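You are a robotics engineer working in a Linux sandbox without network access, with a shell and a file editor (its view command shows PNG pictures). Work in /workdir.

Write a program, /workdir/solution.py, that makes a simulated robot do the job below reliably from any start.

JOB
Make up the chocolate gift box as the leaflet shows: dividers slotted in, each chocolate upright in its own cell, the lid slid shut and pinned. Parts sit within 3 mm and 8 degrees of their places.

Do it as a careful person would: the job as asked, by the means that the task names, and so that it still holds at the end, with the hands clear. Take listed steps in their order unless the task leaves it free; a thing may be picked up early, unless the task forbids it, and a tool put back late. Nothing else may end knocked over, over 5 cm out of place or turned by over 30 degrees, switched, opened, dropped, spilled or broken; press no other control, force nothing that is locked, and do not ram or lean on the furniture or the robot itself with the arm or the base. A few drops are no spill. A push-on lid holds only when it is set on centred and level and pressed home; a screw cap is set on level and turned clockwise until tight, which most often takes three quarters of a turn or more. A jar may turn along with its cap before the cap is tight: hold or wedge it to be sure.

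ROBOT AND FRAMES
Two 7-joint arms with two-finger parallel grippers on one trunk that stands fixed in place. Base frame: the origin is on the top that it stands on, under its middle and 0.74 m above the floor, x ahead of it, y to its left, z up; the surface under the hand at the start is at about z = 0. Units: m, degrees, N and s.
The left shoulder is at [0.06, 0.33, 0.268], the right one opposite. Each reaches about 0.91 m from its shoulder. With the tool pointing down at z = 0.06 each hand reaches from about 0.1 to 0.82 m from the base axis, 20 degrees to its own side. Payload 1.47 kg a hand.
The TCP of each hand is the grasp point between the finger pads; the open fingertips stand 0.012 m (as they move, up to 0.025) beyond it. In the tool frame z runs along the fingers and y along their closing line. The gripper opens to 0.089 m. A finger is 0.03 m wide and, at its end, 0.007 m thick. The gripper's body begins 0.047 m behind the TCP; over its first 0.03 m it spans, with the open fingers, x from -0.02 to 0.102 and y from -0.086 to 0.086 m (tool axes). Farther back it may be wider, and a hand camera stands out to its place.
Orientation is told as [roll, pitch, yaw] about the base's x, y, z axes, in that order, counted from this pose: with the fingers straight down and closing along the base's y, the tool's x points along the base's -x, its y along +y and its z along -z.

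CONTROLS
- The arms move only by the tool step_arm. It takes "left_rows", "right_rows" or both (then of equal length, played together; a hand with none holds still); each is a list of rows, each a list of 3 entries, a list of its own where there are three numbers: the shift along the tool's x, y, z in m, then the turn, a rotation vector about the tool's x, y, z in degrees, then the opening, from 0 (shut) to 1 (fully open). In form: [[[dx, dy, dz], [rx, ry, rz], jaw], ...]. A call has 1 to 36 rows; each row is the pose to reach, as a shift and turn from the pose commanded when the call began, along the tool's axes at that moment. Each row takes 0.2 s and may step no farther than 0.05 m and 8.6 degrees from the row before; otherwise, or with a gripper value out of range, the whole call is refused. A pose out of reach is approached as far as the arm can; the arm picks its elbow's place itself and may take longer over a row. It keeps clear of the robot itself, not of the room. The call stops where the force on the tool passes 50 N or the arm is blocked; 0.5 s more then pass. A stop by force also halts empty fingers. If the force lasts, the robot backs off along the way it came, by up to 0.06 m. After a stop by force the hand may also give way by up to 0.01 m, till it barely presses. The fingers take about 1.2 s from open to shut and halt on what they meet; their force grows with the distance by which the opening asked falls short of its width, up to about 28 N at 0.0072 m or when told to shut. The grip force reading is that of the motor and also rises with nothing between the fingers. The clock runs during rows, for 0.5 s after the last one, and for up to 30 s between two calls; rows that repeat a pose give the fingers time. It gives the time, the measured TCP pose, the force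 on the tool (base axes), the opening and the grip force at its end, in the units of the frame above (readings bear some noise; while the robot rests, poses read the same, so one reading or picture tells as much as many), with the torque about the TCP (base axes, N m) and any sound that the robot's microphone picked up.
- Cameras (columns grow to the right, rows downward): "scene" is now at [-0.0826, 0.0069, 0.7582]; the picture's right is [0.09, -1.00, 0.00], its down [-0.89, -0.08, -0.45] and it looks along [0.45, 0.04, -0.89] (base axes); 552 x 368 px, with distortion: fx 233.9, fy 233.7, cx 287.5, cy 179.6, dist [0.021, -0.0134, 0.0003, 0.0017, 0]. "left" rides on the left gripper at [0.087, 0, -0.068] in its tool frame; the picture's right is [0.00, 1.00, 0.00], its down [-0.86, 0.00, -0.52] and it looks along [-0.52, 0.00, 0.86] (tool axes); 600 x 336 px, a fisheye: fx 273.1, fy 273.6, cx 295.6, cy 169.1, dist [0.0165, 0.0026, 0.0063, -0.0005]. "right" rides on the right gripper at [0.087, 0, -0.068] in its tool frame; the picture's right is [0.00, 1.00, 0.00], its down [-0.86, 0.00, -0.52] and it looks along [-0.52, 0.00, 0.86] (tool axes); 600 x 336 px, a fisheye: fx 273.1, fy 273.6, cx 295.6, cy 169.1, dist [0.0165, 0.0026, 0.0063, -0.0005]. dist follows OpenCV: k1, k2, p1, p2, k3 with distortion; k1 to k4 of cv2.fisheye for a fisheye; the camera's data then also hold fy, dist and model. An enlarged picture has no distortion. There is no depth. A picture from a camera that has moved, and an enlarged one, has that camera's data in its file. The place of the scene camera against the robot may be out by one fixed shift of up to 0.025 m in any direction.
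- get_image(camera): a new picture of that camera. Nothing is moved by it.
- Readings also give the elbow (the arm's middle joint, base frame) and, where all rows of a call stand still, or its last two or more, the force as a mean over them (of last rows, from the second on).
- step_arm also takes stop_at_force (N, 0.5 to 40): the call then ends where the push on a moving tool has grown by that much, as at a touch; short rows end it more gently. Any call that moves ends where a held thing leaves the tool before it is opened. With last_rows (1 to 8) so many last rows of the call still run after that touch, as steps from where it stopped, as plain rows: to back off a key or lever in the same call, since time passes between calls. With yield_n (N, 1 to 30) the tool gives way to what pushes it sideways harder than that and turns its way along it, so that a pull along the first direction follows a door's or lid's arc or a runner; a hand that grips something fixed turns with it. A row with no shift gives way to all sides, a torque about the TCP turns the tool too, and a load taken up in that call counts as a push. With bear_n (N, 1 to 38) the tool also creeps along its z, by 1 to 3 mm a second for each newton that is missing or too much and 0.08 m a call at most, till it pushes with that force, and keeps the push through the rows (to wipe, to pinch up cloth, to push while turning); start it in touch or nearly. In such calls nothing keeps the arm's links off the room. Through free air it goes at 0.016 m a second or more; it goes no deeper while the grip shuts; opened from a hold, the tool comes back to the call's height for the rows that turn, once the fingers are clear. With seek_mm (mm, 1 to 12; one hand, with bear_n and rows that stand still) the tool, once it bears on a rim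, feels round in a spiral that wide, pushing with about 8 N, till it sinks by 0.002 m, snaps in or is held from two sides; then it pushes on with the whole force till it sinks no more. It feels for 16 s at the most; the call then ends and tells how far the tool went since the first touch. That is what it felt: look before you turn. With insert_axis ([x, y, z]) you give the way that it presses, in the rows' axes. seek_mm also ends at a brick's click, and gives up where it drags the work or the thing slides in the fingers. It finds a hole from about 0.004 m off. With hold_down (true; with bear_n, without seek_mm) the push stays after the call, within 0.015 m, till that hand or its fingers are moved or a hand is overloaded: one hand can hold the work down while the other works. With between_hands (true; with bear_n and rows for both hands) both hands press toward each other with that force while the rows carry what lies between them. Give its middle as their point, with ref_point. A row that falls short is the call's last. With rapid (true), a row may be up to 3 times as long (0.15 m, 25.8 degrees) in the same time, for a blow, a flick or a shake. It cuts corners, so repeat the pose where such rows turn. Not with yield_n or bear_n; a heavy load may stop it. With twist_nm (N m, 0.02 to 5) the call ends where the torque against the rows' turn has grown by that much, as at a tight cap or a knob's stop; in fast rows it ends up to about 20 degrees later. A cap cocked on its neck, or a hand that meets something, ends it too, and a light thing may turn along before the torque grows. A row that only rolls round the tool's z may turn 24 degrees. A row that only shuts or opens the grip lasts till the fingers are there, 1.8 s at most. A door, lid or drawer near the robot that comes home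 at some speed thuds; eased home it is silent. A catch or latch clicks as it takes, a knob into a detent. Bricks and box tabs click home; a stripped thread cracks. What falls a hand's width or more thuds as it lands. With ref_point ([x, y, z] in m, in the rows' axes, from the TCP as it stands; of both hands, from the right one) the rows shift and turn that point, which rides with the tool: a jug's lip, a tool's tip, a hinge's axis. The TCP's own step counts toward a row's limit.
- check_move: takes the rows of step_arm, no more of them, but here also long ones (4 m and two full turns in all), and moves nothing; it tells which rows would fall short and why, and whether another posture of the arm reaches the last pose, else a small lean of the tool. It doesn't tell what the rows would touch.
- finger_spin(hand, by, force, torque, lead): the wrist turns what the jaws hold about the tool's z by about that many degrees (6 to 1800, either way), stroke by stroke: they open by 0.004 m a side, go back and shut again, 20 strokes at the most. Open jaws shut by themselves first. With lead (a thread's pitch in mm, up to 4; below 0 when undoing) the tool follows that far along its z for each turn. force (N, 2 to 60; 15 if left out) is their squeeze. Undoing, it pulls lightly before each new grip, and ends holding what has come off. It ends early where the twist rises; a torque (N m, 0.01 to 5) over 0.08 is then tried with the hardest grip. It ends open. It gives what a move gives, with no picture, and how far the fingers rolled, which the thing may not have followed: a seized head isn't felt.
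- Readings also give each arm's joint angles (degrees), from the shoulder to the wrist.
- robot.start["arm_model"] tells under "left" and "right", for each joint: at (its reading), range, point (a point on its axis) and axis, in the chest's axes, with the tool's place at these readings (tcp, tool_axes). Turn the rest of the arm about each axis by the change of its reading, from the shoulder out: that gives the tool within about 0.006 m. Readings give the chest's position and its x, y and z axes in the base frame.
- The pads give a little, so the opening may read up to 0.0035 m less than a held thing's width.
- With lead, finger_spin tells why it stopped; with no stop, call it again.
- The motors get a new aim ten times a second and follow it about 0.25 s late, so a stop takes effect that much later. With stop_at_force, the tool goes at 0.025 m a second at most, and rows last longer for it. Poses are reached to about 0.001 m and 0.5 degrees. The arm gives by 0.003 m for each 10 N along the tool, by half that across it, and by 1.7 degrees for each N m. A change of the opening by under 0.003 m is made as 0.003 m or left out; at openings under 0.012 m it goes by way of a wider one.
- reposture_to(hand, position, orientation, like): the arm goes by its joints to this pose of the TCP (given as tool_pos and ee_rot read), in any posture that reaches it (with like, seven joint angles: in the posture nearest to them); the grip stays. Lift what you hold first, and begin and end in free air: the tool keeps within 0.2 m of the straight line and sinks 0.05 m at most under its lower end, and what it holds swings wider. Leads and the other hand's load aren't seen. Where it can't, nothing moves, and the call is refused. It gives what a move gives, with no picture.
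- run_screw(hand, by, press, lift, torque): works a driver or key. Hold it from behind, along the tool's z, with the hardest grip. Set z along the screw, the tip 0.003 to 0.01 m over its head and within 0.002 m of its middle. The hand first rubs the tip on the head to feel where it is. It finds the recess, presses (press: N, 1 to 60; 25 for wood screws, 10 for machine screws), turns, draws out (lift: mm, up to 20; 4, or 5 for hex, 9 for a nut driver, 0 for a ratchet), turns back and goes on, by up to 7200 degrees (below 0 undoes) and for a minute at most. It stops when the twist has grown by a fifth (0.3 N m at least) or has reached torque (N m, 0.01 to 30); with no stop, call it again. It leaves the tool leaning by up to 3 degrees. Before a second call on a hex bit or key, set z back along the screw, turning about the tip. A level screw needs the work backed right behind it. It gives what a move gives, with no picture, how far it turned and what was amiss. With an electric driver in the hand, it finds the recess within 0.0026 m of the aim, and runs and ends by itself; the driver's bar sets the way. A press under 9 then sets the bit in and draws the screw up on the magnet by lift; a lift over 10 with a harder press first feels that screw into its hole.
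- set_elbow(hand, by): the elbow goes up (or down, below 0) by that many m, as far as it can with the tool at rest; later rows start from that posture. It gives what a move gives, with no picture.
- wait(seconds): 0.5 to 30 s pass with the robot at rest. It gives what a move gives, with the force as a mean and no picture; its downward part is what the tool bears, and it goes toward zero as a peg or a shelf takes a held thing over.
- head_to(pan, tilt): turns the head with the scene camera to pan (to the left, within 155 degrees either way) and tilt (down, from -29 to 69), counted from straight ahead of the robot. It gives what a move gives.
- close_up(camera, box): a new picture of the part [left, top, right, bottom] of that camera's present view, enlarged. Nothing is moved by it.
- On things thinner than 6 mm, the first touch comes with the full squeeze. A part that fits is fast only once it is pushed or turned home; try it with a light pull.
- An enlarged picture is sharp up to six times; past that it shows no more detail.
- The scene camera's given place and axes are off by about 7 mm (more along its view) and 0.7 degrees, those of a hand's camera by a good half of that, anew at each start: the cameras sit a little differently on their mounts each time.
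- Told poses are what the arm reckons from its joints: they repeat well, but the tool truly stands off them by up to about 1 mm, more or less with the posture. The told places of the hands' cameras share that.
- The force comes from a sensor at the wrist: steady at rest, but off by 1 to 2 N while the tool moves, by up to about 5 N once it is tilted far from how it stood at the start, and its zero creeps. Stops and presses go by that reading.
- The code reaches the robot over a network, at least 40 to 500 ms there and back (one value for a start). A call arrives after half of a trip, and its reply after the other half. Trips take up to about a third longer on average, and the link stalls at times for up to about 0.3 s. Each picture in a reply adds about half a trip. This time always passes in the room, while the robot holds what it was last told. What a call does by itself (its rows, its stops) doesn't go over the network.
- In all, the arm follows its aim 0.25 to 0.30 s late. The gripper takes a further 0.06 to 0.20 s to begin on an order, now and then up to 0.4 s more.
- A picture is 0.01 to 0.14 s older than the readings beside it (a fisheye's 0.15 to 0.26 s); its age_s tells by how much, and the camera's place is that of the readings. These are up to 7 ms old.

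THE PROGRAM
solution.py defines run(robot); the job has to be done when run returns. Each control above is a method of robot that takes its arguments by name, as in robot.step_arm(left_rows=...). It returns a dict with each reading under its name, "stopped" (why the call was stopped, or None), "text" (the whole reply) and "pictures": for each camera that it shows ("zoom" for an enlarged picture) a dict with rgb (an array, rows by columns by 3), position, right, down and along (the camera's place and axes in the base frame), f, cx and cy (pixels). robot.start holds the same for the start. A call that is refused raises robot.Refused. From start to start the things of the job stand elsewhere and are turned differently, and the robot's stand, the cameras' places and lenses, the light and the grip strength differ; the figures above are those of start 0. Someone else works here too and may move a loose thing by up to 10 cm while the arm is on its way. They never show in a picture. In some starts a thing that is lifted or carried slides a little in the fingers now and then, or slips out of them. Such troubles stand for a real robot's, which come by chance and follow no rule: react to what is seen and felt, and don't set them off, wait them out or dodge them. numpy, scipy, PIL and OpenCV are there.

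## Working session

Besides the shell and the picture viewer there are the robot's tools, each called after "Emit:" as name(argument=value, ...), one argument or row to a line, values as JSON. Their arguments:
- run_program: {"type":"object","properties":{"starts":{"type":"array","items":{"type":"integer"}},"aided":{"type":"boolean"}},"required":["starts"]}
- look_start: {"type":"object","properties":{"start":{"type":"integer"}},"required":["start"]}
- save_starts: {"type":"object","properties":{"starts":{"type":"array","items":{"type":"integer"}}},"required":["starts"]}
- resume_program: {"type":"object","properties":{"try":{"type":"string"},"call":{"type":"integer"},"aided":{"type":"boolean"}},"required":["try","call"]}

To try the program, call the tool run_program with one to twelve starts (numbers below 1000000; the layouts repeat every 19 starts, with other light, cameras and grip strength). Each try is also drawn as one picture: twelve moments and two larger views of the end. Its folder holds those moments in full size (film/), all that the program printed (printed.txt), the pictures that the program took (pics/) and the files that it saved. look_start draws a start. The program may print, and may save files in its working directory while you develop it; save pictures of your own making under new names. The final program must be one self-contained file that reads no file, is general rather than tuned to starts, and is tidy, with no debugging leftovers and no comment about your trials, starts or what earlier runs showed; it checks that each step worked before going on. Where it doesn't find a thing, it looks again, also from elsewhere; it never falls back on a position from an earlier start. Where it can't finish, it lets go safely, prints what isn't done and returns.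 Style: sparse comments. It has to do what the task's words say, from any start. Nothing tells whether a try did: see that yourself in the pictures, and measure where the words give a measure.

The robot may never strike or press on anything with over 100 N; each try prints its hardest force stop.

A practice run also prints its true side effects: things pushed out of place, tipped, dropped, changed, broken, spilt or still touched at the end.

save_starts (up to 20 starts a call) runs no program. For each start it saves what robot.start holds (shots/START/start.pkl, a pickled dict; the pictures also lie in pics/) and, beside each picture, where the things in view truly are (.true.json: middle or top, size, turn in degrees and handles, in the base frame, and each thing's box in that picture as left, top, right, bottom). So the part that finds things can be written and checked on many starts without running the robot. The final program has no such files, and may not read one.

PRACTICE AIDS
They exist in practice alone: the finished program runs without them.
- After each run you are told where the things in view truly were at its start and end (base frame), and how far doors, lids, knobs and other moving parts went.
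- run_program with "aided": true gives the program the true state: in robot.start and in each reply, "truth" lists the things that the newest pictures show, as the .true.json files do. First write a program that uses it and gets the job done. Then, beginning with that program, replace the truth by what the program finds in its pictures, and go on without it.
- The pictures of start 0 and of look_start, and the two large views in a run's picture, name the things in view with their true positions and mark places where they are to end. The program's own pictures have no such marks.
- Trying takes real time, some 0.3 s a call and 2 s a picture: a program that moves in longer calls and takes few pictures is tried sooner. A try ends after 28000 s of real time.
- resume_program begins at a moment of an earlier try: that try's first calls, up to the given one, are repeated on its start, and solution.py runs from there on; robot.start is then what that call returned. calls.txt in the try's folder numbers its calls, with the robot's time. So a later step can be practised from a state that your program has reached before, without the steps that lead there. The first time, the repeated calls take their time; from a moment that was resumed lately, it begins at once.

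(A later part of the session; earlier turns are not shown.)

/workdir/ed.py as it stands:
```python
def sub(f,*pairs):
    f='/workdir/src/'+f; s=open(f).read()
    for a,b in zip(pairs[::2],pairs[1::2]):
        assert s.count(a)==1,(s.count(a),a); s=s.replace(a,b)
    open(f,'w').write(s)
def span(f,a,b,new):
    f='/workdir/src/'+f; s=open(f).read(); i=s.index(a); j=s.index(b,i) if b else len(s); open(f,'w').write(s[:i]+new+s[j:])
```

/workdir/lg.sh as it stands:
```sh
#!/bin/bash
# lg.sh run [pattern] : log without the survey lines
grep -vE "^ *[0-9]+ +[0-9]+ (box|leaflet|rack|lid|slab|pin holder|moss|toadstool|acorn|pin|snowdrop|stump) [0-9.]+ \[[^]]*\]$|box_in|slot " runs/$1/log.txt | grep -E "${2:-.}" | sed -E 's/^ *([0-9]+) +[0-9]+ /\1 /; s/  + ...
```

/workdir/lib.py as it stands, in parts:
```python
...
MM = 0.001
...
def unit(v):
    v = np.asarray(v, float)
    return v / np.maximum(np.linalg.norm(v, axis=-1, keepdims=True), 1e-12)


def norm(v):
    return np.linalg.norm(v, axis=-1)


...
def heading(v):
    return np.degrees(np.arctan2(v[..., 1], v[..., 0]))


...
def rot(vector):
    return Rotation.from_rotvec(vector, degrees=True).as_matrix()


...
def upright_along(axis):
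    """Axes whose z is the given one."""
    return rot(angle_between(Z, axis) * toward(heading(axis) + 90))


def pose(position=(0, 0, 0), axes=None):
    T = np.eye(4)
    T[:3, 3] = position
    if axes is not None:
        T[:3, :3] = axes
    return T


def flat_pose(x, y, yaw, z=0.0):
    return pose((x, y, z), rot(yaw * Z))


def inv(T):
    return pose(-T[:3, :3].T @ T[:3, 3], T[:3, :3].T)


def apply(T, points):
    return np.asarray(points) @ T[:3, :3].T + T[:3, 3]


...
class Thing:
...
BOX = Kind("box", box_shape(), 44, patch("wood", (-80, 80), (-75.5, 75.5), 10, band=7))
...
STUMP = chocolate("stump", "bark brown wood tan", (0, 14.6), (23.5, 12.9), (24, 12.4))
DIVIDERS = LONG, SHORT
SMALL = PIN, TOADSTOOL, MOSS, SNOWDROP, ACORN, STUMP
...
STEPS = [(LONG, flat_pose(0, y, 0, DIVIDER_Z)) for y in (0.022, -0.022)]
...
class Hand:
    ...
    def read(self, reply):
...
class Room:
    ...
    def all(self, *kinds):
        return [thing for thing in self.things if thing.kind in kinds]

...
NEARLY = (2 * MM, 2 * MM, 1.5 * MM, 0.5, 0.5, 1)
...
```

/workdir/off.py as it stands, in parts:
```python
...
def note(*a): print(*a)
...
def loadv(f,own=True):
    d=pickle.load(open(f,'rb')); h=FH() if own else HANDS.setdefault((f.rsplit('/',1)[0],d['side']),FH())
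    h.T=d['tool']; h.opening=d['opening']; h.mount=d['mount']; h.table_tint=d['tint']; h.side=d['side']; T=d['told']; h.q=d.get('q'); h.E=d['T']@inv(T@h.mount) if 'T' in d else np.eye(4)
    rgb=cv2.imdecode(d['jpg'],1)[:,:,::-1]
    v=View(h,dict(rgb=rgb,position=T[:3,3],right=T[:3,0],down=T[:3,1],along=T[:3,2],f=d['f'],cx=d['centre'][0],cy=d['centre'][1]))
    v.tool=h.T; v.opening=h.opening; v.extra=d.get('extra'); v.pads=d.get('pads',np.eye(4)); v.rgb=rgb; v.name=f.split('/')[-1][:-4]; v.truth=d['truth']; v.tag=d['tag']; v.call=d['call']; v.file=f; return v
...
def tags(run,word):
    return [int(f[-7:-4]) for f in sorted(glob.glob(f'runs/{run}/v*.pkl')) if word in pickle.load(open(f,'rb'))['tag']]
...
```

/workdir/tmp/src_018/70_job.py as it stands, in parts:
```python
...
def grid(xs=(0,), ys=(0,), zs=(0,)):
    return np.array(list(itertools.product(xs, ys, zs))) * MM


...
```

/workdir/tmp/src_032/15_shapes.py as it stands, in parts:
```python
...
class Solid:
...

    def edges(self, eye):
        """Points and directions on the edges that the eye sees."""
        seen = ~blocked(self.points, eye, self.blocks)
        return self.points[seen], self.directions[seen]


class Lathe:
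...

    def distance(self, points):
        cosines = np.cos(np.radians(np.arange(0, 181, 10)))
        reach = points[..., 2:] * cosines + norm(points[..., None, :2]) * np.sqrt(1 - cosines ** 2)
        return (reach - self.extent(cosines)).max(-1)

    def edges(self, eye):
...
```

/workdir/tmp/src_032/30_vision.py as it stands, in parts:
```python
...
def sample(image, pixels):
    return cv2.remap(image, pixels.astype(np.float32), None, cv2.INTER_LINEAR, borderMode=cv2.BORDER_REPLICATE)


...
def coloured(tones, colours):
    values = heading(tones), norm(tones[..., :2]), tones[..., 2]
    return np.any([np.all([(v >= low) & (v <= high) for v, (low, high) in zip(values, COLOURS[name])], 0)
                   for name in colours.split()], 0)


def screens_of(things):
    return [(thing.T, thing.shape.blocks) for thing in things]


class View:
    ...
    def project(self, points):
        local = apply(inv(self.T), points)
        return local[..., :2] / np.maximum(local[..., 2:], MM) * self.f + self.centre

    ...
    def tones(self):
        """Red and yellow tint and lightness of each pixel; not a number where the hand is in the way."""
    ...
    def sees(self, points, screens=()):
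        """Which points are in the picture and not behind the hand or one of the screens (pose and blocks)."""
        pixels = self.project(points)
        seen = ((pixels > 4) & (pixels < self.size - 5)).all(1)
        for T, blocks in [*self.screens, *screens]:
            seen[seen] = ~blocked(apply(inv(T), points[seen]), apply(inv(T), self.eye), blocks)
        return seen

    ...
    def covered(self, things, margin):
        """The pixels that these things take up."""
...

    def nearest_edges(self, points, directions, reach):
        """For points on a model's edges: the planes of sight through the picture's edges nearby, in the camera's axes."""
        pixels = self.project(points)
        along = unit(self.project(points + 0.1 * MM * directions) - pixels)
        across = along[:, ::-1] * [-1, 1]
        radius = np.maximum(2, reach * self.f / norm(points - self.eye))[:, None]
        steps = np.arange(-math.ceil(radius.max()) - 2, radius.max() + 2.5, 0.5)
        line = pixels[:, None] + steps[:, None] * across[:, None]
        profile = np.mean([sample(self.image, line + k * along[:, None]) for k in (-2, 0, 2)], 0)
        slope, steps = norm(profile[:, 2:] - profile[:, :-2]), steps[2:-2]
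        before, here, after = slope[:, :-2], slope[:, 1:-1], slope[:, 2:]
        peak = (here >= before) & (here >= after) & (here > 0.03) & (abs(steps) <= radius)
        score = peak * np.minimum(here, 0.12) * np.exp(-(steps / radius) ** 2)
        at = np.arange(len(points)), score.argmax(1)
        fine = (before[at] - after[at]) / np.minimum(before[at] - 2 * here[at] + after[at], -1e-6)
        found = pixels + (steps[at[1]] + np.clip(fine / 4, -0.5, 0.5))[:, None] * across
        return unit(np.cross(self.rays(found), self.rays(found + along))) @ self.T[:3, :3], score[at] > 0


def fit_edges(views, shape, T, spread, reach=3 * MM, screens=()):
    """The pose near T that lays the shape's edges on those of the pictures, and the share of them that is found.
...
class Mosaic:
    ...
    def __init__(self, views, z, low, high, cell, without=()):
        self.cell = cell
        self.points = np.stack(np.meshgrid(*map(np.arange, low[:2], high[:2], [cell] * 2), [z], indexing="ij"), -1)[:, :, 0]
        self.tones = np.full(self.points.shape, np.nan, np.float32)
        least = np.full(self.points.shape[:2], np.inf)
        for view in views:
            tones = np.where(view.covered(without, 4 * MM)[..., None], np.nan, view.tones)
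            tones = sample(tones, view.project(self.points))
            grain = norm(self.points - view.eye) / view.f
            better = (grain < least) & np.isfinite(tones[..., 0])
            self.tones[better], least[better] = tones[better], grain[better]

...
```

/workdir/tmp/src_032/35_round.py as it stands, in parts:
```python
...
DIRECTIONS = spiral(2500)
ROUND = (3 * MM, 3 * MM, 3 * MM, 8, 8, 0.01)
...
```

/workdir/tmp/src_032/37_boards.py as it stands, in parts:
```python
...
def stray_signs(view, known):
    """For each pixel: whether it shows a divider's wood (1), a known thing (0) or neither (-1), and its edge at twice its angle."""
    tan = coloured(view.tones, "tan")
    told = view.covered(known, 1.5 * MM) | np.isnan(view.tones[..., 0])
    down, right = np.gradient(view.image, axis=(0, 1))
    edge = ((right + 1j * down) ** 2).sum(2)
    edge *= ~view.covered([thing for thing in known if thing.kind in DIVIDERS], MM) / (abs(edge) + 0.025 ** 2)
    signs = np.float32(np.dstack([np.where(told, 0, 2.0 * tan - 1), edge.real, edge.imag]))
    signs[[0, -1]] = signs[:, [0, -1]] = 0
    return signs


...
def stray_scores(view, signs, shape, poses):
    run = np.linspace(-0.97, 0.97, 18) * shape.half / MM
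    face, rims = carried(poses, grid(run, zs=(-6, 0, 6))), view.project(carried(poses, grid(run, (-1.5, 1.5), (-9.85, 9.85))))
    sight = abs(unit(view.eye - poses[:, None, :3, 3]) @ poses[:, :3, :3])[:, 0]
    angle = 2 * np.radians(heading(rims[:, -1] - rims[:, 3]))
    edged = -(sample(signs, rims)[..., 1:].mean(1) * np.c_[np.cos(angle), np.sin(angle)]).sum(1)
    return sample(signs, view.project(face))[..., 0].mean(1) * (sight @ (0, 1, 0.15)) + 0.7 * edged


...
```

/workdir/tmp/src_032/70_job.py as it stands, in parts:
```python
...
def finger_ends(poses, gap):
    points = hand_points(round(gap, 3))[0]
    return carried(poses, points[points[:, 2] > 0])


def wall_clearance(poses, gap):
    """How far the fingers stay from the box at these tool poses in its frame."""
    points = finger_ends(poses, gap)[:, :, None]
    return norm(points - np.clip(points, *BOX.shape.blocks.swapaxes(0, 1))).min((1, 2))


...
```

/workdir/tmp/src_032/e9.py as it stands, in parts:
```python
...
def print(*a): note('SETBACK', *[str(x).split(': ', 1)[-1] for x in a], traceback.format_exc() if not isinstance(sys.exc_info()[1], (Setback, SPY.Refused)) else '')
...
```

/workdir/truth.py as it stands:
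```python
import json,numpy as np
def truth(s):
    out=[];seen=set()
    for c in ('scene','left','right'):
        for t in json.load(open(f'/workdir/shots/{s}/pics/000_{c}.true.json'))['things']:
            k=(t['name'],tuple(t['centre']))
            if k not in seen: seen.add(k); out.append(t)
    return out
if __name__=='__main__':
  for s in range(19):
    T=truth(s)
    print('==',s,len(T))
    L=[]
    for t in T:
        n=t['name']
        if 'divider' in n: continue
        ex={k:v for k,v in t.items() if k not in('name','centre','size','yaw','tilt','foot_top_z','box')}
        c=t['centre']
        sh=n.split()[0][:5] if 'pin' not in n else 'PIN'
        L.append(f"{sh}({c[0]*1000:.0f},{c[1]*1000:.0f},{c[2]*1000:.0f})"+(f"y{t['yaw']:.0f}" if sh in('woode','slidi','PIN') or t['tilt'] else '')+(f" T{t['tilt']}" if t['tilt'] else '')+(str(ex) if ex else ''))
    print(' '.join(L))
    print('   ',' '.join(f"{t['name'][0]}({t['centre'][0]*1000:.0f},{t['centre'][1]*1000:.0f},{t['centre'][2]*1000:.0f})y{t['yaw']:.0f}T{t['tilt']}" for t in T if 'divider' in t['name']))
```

```bash
cd /workdir && cat > tmp/k.py <<'EOF'
import glob,re
for r in sorted(glob.glob('runs/0[23][1267]_*')):
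    try: L=open(r+'/log.txt').read().split('\n')
    except: continue
    for i,l in enumerate(L):
        if 'true-est pin' in l and 'refit box' in L[i-1] and 'refit pin' in L[i-2]:
            a=[x for x in L[:i] if 'approach pin' in x][-1].split(); f=re.findall(r'-?\d+\.?\d*',L[i-2])[2:]
            rest=[]
            for x in L[i+1:]:
                if 'refit' in x: break
                if 'pin left' in x: rest.append(x.split()[4])
            t=l.split()[-2:]
            if abs(float(f[4]))>1.2 or len(rest)>1 or abs(int(t[0])-int(t[1]))>1: print(r[5:],a[4],a[6:9],'dx',f[0],'dz',f[2],'pitch',f[4],'sh',f[6],'tilt',t,rest)
EOF
python3 tmp/k.py; ./lg.sh 027_start79 'pin left|SETB|CHECK pin' 120 | tail -12
```

```text
021_start17 left ['-35.0', '-10.0', '3.0'] dx 1.32 dz -0.47 pitch -2.8 sh 0.88 tilt ['1', '3'] ['16.6', '16.7', '0.0']
026_start38 left ['-10.0', '-10.0', '5.0'] dx 1.15 dz 0.01 pitch 3.64 sh 0.82 tilt ['5', '5'] ['0.0']
026_start46 left ['0.0', '0.0', '5.0'] dx -1.09 dz -0.1 pitch -2.08 sh 0.96 tilt ['2', '3'] ['0.0']
026_start47 left ['-30.0', '-10.0', '5.0'] dx 0.21 dz -1. pitch -1.84 sh 0.84 tilt ['0', '2'] ['0.0']
026_start49 left ['-25.0', '-10.0', '5.0'] dx 0.44 dz -0.57 pitch -2.36 sh 0.86 tilt ['0', '2'] ['0.0']
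027_start62 left ['-25.0', '-10.0', '5.0'] dx 1.67 dz 0.3 pitch 1.5 sh 0.93 tilt ['1', '2'] ['0.0']
027_start65 left ['0.0', '0.0', '5.0'] dx -1.32 dz 0.32 pitch -2.58 sh 0.81 tilt ['2', '3'] ['14.5', '14.5', '0.0']
027_start68 left ['-30.0', '-10.0', '5.0'] dx 1.66 dz 0.67 pitch 1.65 sh 0.95 tilt ['1', '2'] ['17.8', '13.1', '3.7']
027_start75 left ['-35.0', '-10.0', '5.0'] dx 1.27 dz -0.59 pitch -1.23 sh 0.9 tilt ['1', '1'] ['0.0']
027_start79 left ['-35.0', '-10.0', '5.0'] dx 1.42 dz -0.42 pitch -5.25 sh 0.83 tilt ['0', '6'] ['17.0', '17.0', '16.9', '16.9', '2.3']
032_start189 left ['-35.0', '-10.0', '5.0'] dx 1.09 dz 0.03 pitch -5.67 sh 0.8 tilt ['1', '6'] ['17.6', '17.6', '17.3', '2.5']
980 SETBACK the box is not where it should be
1110 approach pin left 90.0 0.0 0.0 5.0 cost 0.5
1146 approach pin left 0.0 -35.0 -10.0 5.0 cost 1.5
1164 pin left 17.0 [ 0.8 -0.7 0.1]
1168 pin left 17.0 [ 0.4 -0.6 0.9]
1172 pin left 16.9 [ 0.3 -0.3 1.1]
1175 pin left 16.9 [ 0.2 -0.6 1. ]
1180 pin left 2.3 [ 0.6 -1.3 -0.8]
1194 CHECK pin [-1.09 0. -1.28 0.12 0.24 -0. ]
```

```bash
cd /workdir
cat > tmp/k.py <<'EOF'
from off import *
rows=[]
for run,k in (('032_start188',116),('031_start117',tags('031_start117','measure')[-1]),('026_start52',tags('026_start52','measure')[20])):
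    v=loadv(f'runs/{run}/v{k:03d}.pkl'); t=np.nan_to_num(v.tones)
    H=cv2.applyColorMap(np.uint8(np.clip((heading(t)+10)*255/100,0,255)),cv2.COLORMAP_JET); S=cv2.applyColorMap(np.uint8(np.clip(norm(t[...,:2])*255/.8,0,255)),cv2.COLORMAP_JET); L=cv2.applyColorMap(np.uint8(np.clip((t[...,2]+1.8)*255/2.2,0,255)),cv2.COLORMAP_JET)
    rows.append(np.hstack([cv2.resize(x,(360,360),interpolation=cv2.INTER_AREA) for x in (v.rgb[:,:,::-1],H,S,L)]))
cv2.imwrite('tmp/o.png',np.vstack(rows))
EOF
python3 tmp/k.py
```

```text
(no output)
```

View /workdir/tmp/o.png

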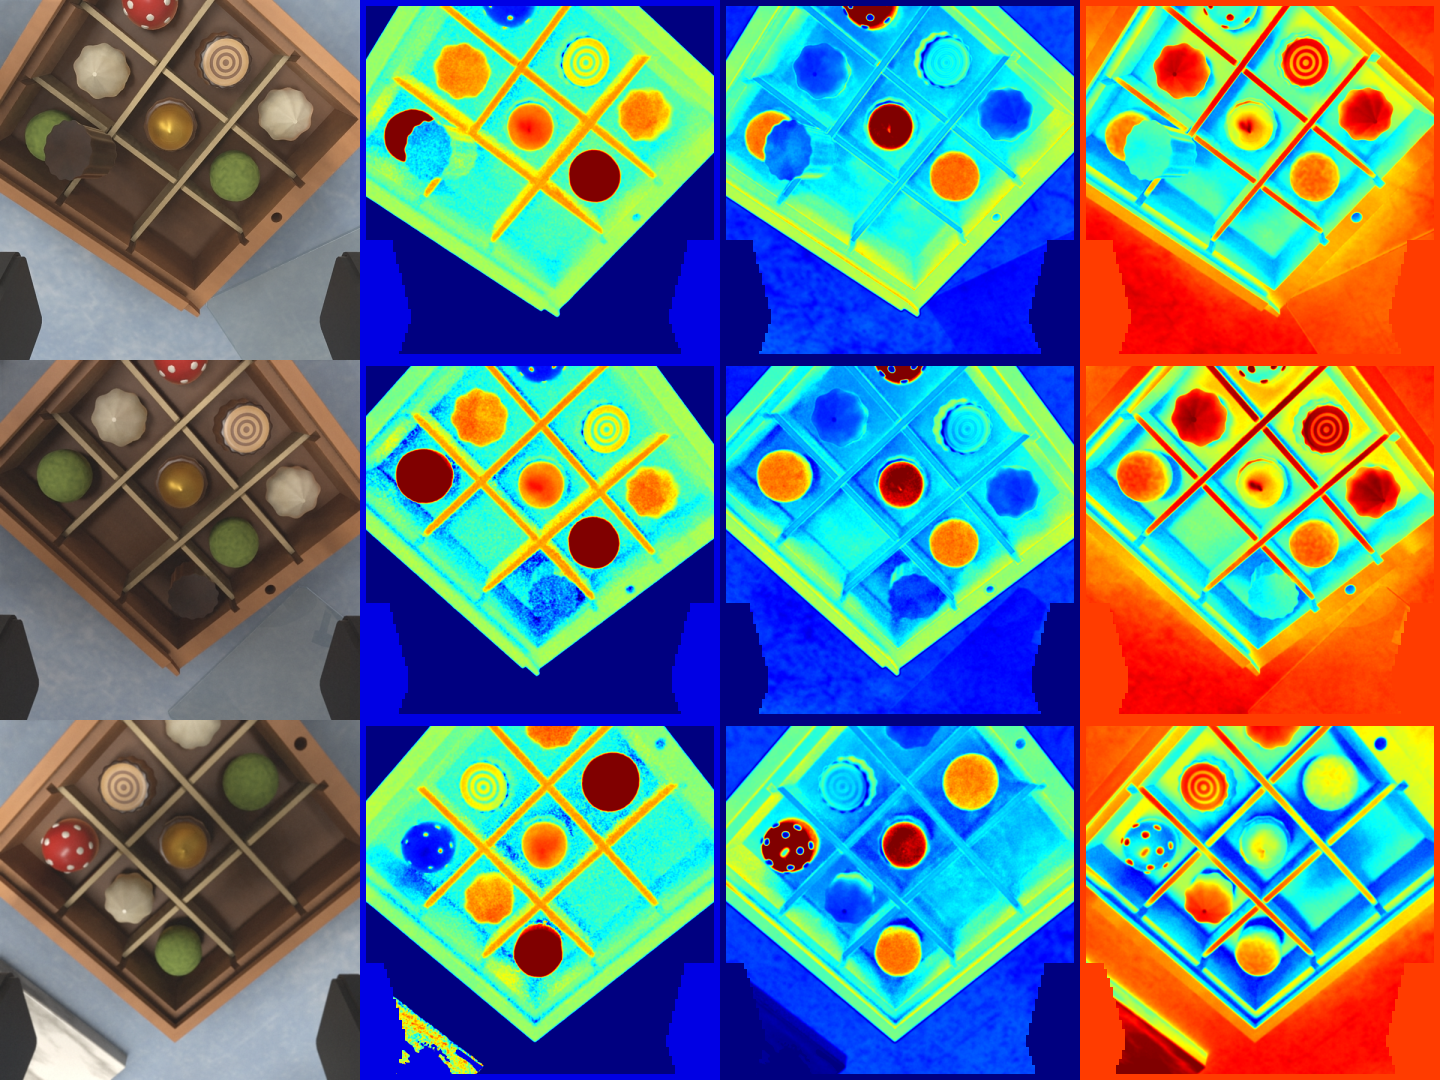

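```bash
cd /workdir && cat > tmp/e.py <<'EOF'
import sys; sys.path.insert(0,'/workdir')
from ed import *
sub('30_vision.py','''    def nearest_edges(self,''','''    def grain(self):
        """The edge at each pixel, as a vector of at most unit length at twice its angle."""
        down, right = np.gradient(self.image, axis=(0, 1))
        edge = ((right + 1j * down) ** 2).sum(2)
        return -np.dstack([edge.real, edge.imag]) / (abs(edge)[..., None] + 0.025 ** 2)

    def nearest_edges(self,''','''            grain = norm(self.points - view.eye) / view.f
            better = (grain < least) & np.isfinite(tones[..., 0])
            self.tones[better], least[better] = tones[better], grain[better]''','''            coarseness = norm(self.points - view.eye) / view.f
            better = (coarseness < least) & np.isfinite(tones[..., 0])
            self.tones[better], least[better] = tones[better], coarseness[better]''',
'''def screens_of(things):''','''def with_grain(grain, directions):
    angle = 2 * np.radians(heading(directions))
    return grain[..., 0] * np.cos(angle) + grain[..., 1] * np.sin(angle)


def screens_of(things):''')
span('37_boards.py','''    """For each pixel: whether it shows a div''','''    signs[[0, -1]]''','''    """For each pixel: whether it shows a divider's wood (1), a known thing (0) or neither (-1), and its grain."""
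    tan = coloured(view.tones, "tan")
    told = view.covered(known, 1.5 * MM) | np.isnan(view.tones[..., 0])
    grain = view.grain() * ~view.covered([thing for thing in known if thing.kind in DIVIDERS], MM)[..., None]
    signs = np.float32(np.dstack([np.where(told, 0, 2.0 * tan - 1), grain]))
''')
span('37_boards.py','''    angle = 2 * np.radians(heading(rims''','''    return sample(signs, view.project(face))''','''    edged = with_grain(sample(signs, rims)[..., 1:].mean(1), rims[:, -1] - rims[:, 3])
''')
sub('15_shapes.py','''    def edges(self, eye):
        """Points and directions on the edges that the eye sees."""''','''    def distance(self, points):
        return norm(points[..., None, :] - np.clip(points[..., None, :], *self.blocks.swapaxes(0, 1))).min(-1)

    def edges(self, eye):
        """Points and directions on the edges that the eye sees."""''')
sub('70_job.py','''    points = finger_ends(poses, gap)[:, :, None]
    return norm(points - np.clip(points, *BOX.shape.blocks.swapaxes(0, 1))).min((1, 2))
''','''    return BOX.shape.distance(finger_ends(poses, gap)).min(1)
''')
open('src/35_round.py','a').write('''

def strange_grain(view, known):
    """The picture's grain without the edges of the known things."""
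    grain = view.grain()
    for thing in known:
        points, directions = thing.shape.edges(apply(inv(thing.T), view.eye))
        dashes = apply(thing.T, points[:, None] + directions[:, None] * [[-2 * MM], [2 * MM]])
        dashes = dashes[view.sees(dashes.mean(1), screens_of(other for other in known if other is not thing))]
        cv2.polylines(grain, np.int32(view.project(dashes).round()), False, (0, 0), 4)
    return grain


def find_among(views, kind, known, places):
    """The pose of a round thing near one of the places, among the known things, and the share of its edges that is found."""
    random = np.random.default_rng(0)
    outlines = [np.array(kind.shape.edges(0.22 * rot(tilt * Y) @ Z)) for tilt in range(2, 184, 4)]
    outlines = np.array([edges[:, np.linspace(0, edges.shape[1] - 1, 48).astype(int)] for edges in outlines])
    signs = [np.float32(np.dstack([strange_grain(view, known), coloured(view.tones, kind.colours)])) for view in views]

    def scores(view, signs, places, axes):
        sight = unit(view.eye - places)
        across = unit(np.cross(axes, sight))
        tilts = np.degrees(np.arccos(np.clip((sight * axes).sum(1), -1, 1)))
        points, directions = outlines[np.int32(tilts / 4)].swapaxes(0, 1) @ np.stack([np.cross(across, axes), across, axes], 1)
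        pixels, ahead, inside = (view.project(places[:, None] + p) for p in (points, points + MM * directions, 0.7 * points))
        return (with_grain(sample(signs, pixels), ahead - pixels) + 0.1 * sample(signs, inside)[..., 2]).mean(1)

    x, fits = np.stack([random.choice(places, 30000), random.choice(DIRECTIONS, 30000)], 1), []
    for scale in np.geomspace(4, 0.7, 10):
        x = x[np.all([thing.shape.distance(apply(inv(thing.T), x[:, 0])) > 0.6 * kind.shape.radius for thing in known], 0)]
        x[:, 1] = unit(x[:, 1])
        total = sum(scores(view, cv2.GaussianBlur(sign, (0, 0), scale), *x.swapaxes(0, 1)) for view, sign in zip(views, signs))
        best = x[np.argsort(-total)[:150]]
        x = np.repeat(best, 30, 0) + random.normal(0, scale, (4500, 2, 3)) * [[MM], [0.3]] * random.random((4500, 1, 1)) ** 2
    note("among", round(total.max() / len(views), 2))
    T = pose(best[0, 0], upright_along(best[0, 1]))
    return fit_edges(views, kind.shape, T, ROUND, 2 * MM, screens_of(known))
''')
EOF
python3 tmp/e.py; ./build.sh; cat > tmp/l.py <<'EOF'
from off import *
lib.note=lambda *a:print(a[1],end=' ')
def test(run,ks,kind,packed):
    views=[loadv(f'runs/{run}/v{k:03d}.pkl') for k in ks]; tr=views[-1].truth
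    box=[t for t in tr if 'box' in t['name']][0]; B=Thing(BOX,flat_pose(*box['centre'][:2],box['yaw']))
    B.T=fit_edges(views,BOX.shape,B.T,NEARLY)[0]
    known=[B]+[Thing(STEPS[i][0],B.T@STEPS[i][1]) for i in packed]; t0=time.time()
    T,share=find_among(views,kind,known,apply(B.T,grid(range(-78,79,2),range(-74,75,2),range(16,52,2))))
    th=Thing(kind,T); u=min([t for t in tr if kind.name+' choc' in t['name']] or [box],key=lambda t:norm(t['centre']-th.middle))
    print(run,kind.name,'share %.2f'%share,apply(inv(B.T),th.middle)*1e3,'err',(u['centre']-th.middle)*1e3,'tilt',round(th.tilt),u['tilt'],'%.1fs'%(time.time()-t0),flush=True)
if __name__=='__main__':
  for run in ('032_start188','031_start117'):
    m=tags(run,'measure')
    for a in (-4,-8): test(run,m[a:][:4],STUMP,range(11))
    test(run,m[-2:],STUMP,range(11))
  for run in ('026_start52','027_start70'):
    m=tags(run,'measure')
    for i in (4,6,7,8,9): test(run,m[18:22],STEPS[i][0],[k for k in range(11) if k!=i])
    print('none:')
    for kind in SMALL[1:]: test(run,m[16:20],kind,range(10))
EOF
python3 tmp/l.py
```

```text
2165 solution.py
0.52 032_start188 stump share 0.67 [-29.48 -35.4   35.77] err [-0.22 -0.28  0.15] tilt 149 148 3.8s
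0.52 032_start188 stump share 0.65 [-28.86 -35.44  36.52] err [-0.26  0.03 -0.5 ] tilt 149 148 4.0s
0.61 032_start188 stump share 0.89 [-28.93 -34.93  36.6 ] err [-0.01  0.75 -0.81] tilt 148 148 2.8s
0.53 031_start117 stump share 0.58 [ 52.45 -37.19  17.29] err [ 0.32 -0.39 -0.47] tilt 178 180 4.5s
0.51 031_start117 stump share 0.54 [ 52.26 -36.6   17.84] err [-0.19 -0.4  -0.8 ] tilt 178 180 3.9s
0.66 031_start117 stump share 0.83 [ 52.43 -37.51  17.25] err [ 0.74 -0.37 -0.33] tilt 179 180 1.9s
0.72 026_start52 toadstool share 0.78 [-46.49  42.97  18.86] err [-0.21  0.3   0.24] tilt 7 0 3.6s
0.7 026_start52 stump share 0.66 [ 0.45 43.2  15.47] err [-0.47  0.24  1.53] tilt 2 0 3.2s
0.76 026_start52 snowdrop share 0.59 [-45.88  -1.48  18.99] err [ 0.24  1.01 -0.03] tilt 2 0 3.7s
0.89 026_start52 moss share 0.81 [48.26 -0.06 18.07] err [-0.25  0.15 -0.29] tilt 3 0 3.5s
0.77 026_start52 acorn share 0.81 [ 1.18  0.51 19.3 ] err [0.22 1.09 0.57] tilt 5 0 3.7s
none:
0.3 026_start52 toadstool share 0.52 [-50.72  43.26  42.57] err [ -0.74  -4.09 -23.45] tilt 16 0 3.7s
0.27 026_start52 moss share 0.44 [51.09  1.1  40.37] err [ -1.53   2.86 -22.46] tilt 121 0 3.3s
0.27 026_start52 snowdrop share 0.47 [-40.51   2.35  42.01] err [ -3.63   6.3  -22.96] tilt 19 0 3.7s
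0.34 026_start52 acorn share 0.29 [ 46.95 -43.34  47.71] err [ 44.8   45.82 -27.84] tilt 127 0 3.3s
0.36 026_start52 stump share 0.56 [-8.43 43.87 39.09] err [ -1.49  -8.79 -22.04] tilt 111 0 3.9s
0.76 027_start70 toadstool share 0.74 [-48.11  42.7   18.67] err [0.15 0.33 0.88] tilt 0 0 3.8s
0.67 027_start70 stump share 0.67 [-0.44 43.58 15.81] err [0.3  0.01 1.49] tilt 5 0 4.0s
0.76 027_start70 snowdrop share 0.54 [-47.21  -0.22  19.24] err [0.06 0.19 0.25] tilt 2 0 3.5s
0.85 027_start70 moss share 0.82 [46.46 -0.32 17.81] err [ 0.24 -0.14  0.2 ] tilt 2 0 3.6s
0.79 027_start70 acorn share 0.73 [-0.71 -1.18 18.47] err [ 0.06 -0.31  1.79] tilt 7 0 3.5s
none:
0.3 027_start70 toadstool share 0.44 [-40.49  40.41  41.39] err [  2.42   7.94 -22.09] tilt 24 0 3.7s
0.31 027_start70 moss share 0.45 [39.42 -3.08 39.62] err [  2.99  -7.19 -21.57] tilt 19 0 4.1s
0.34 027_start70 snowdrop share 0.37 [39.36 39.77 38.9 ] err [  3.14  -6.2  -19.85] tilt 16 0 3.7s
0.33 027_start70 acorn share 0.45 [-4.82 37.88 39.38] err [-39.02  -4.38 -19.19] tilt 113 0 4.0s
0.35 027_start70 stump share 0.40 [-8.57 40.88 40.64] err [  2.98  -8.13 -23.44] tilt 70 0 3.7s
```

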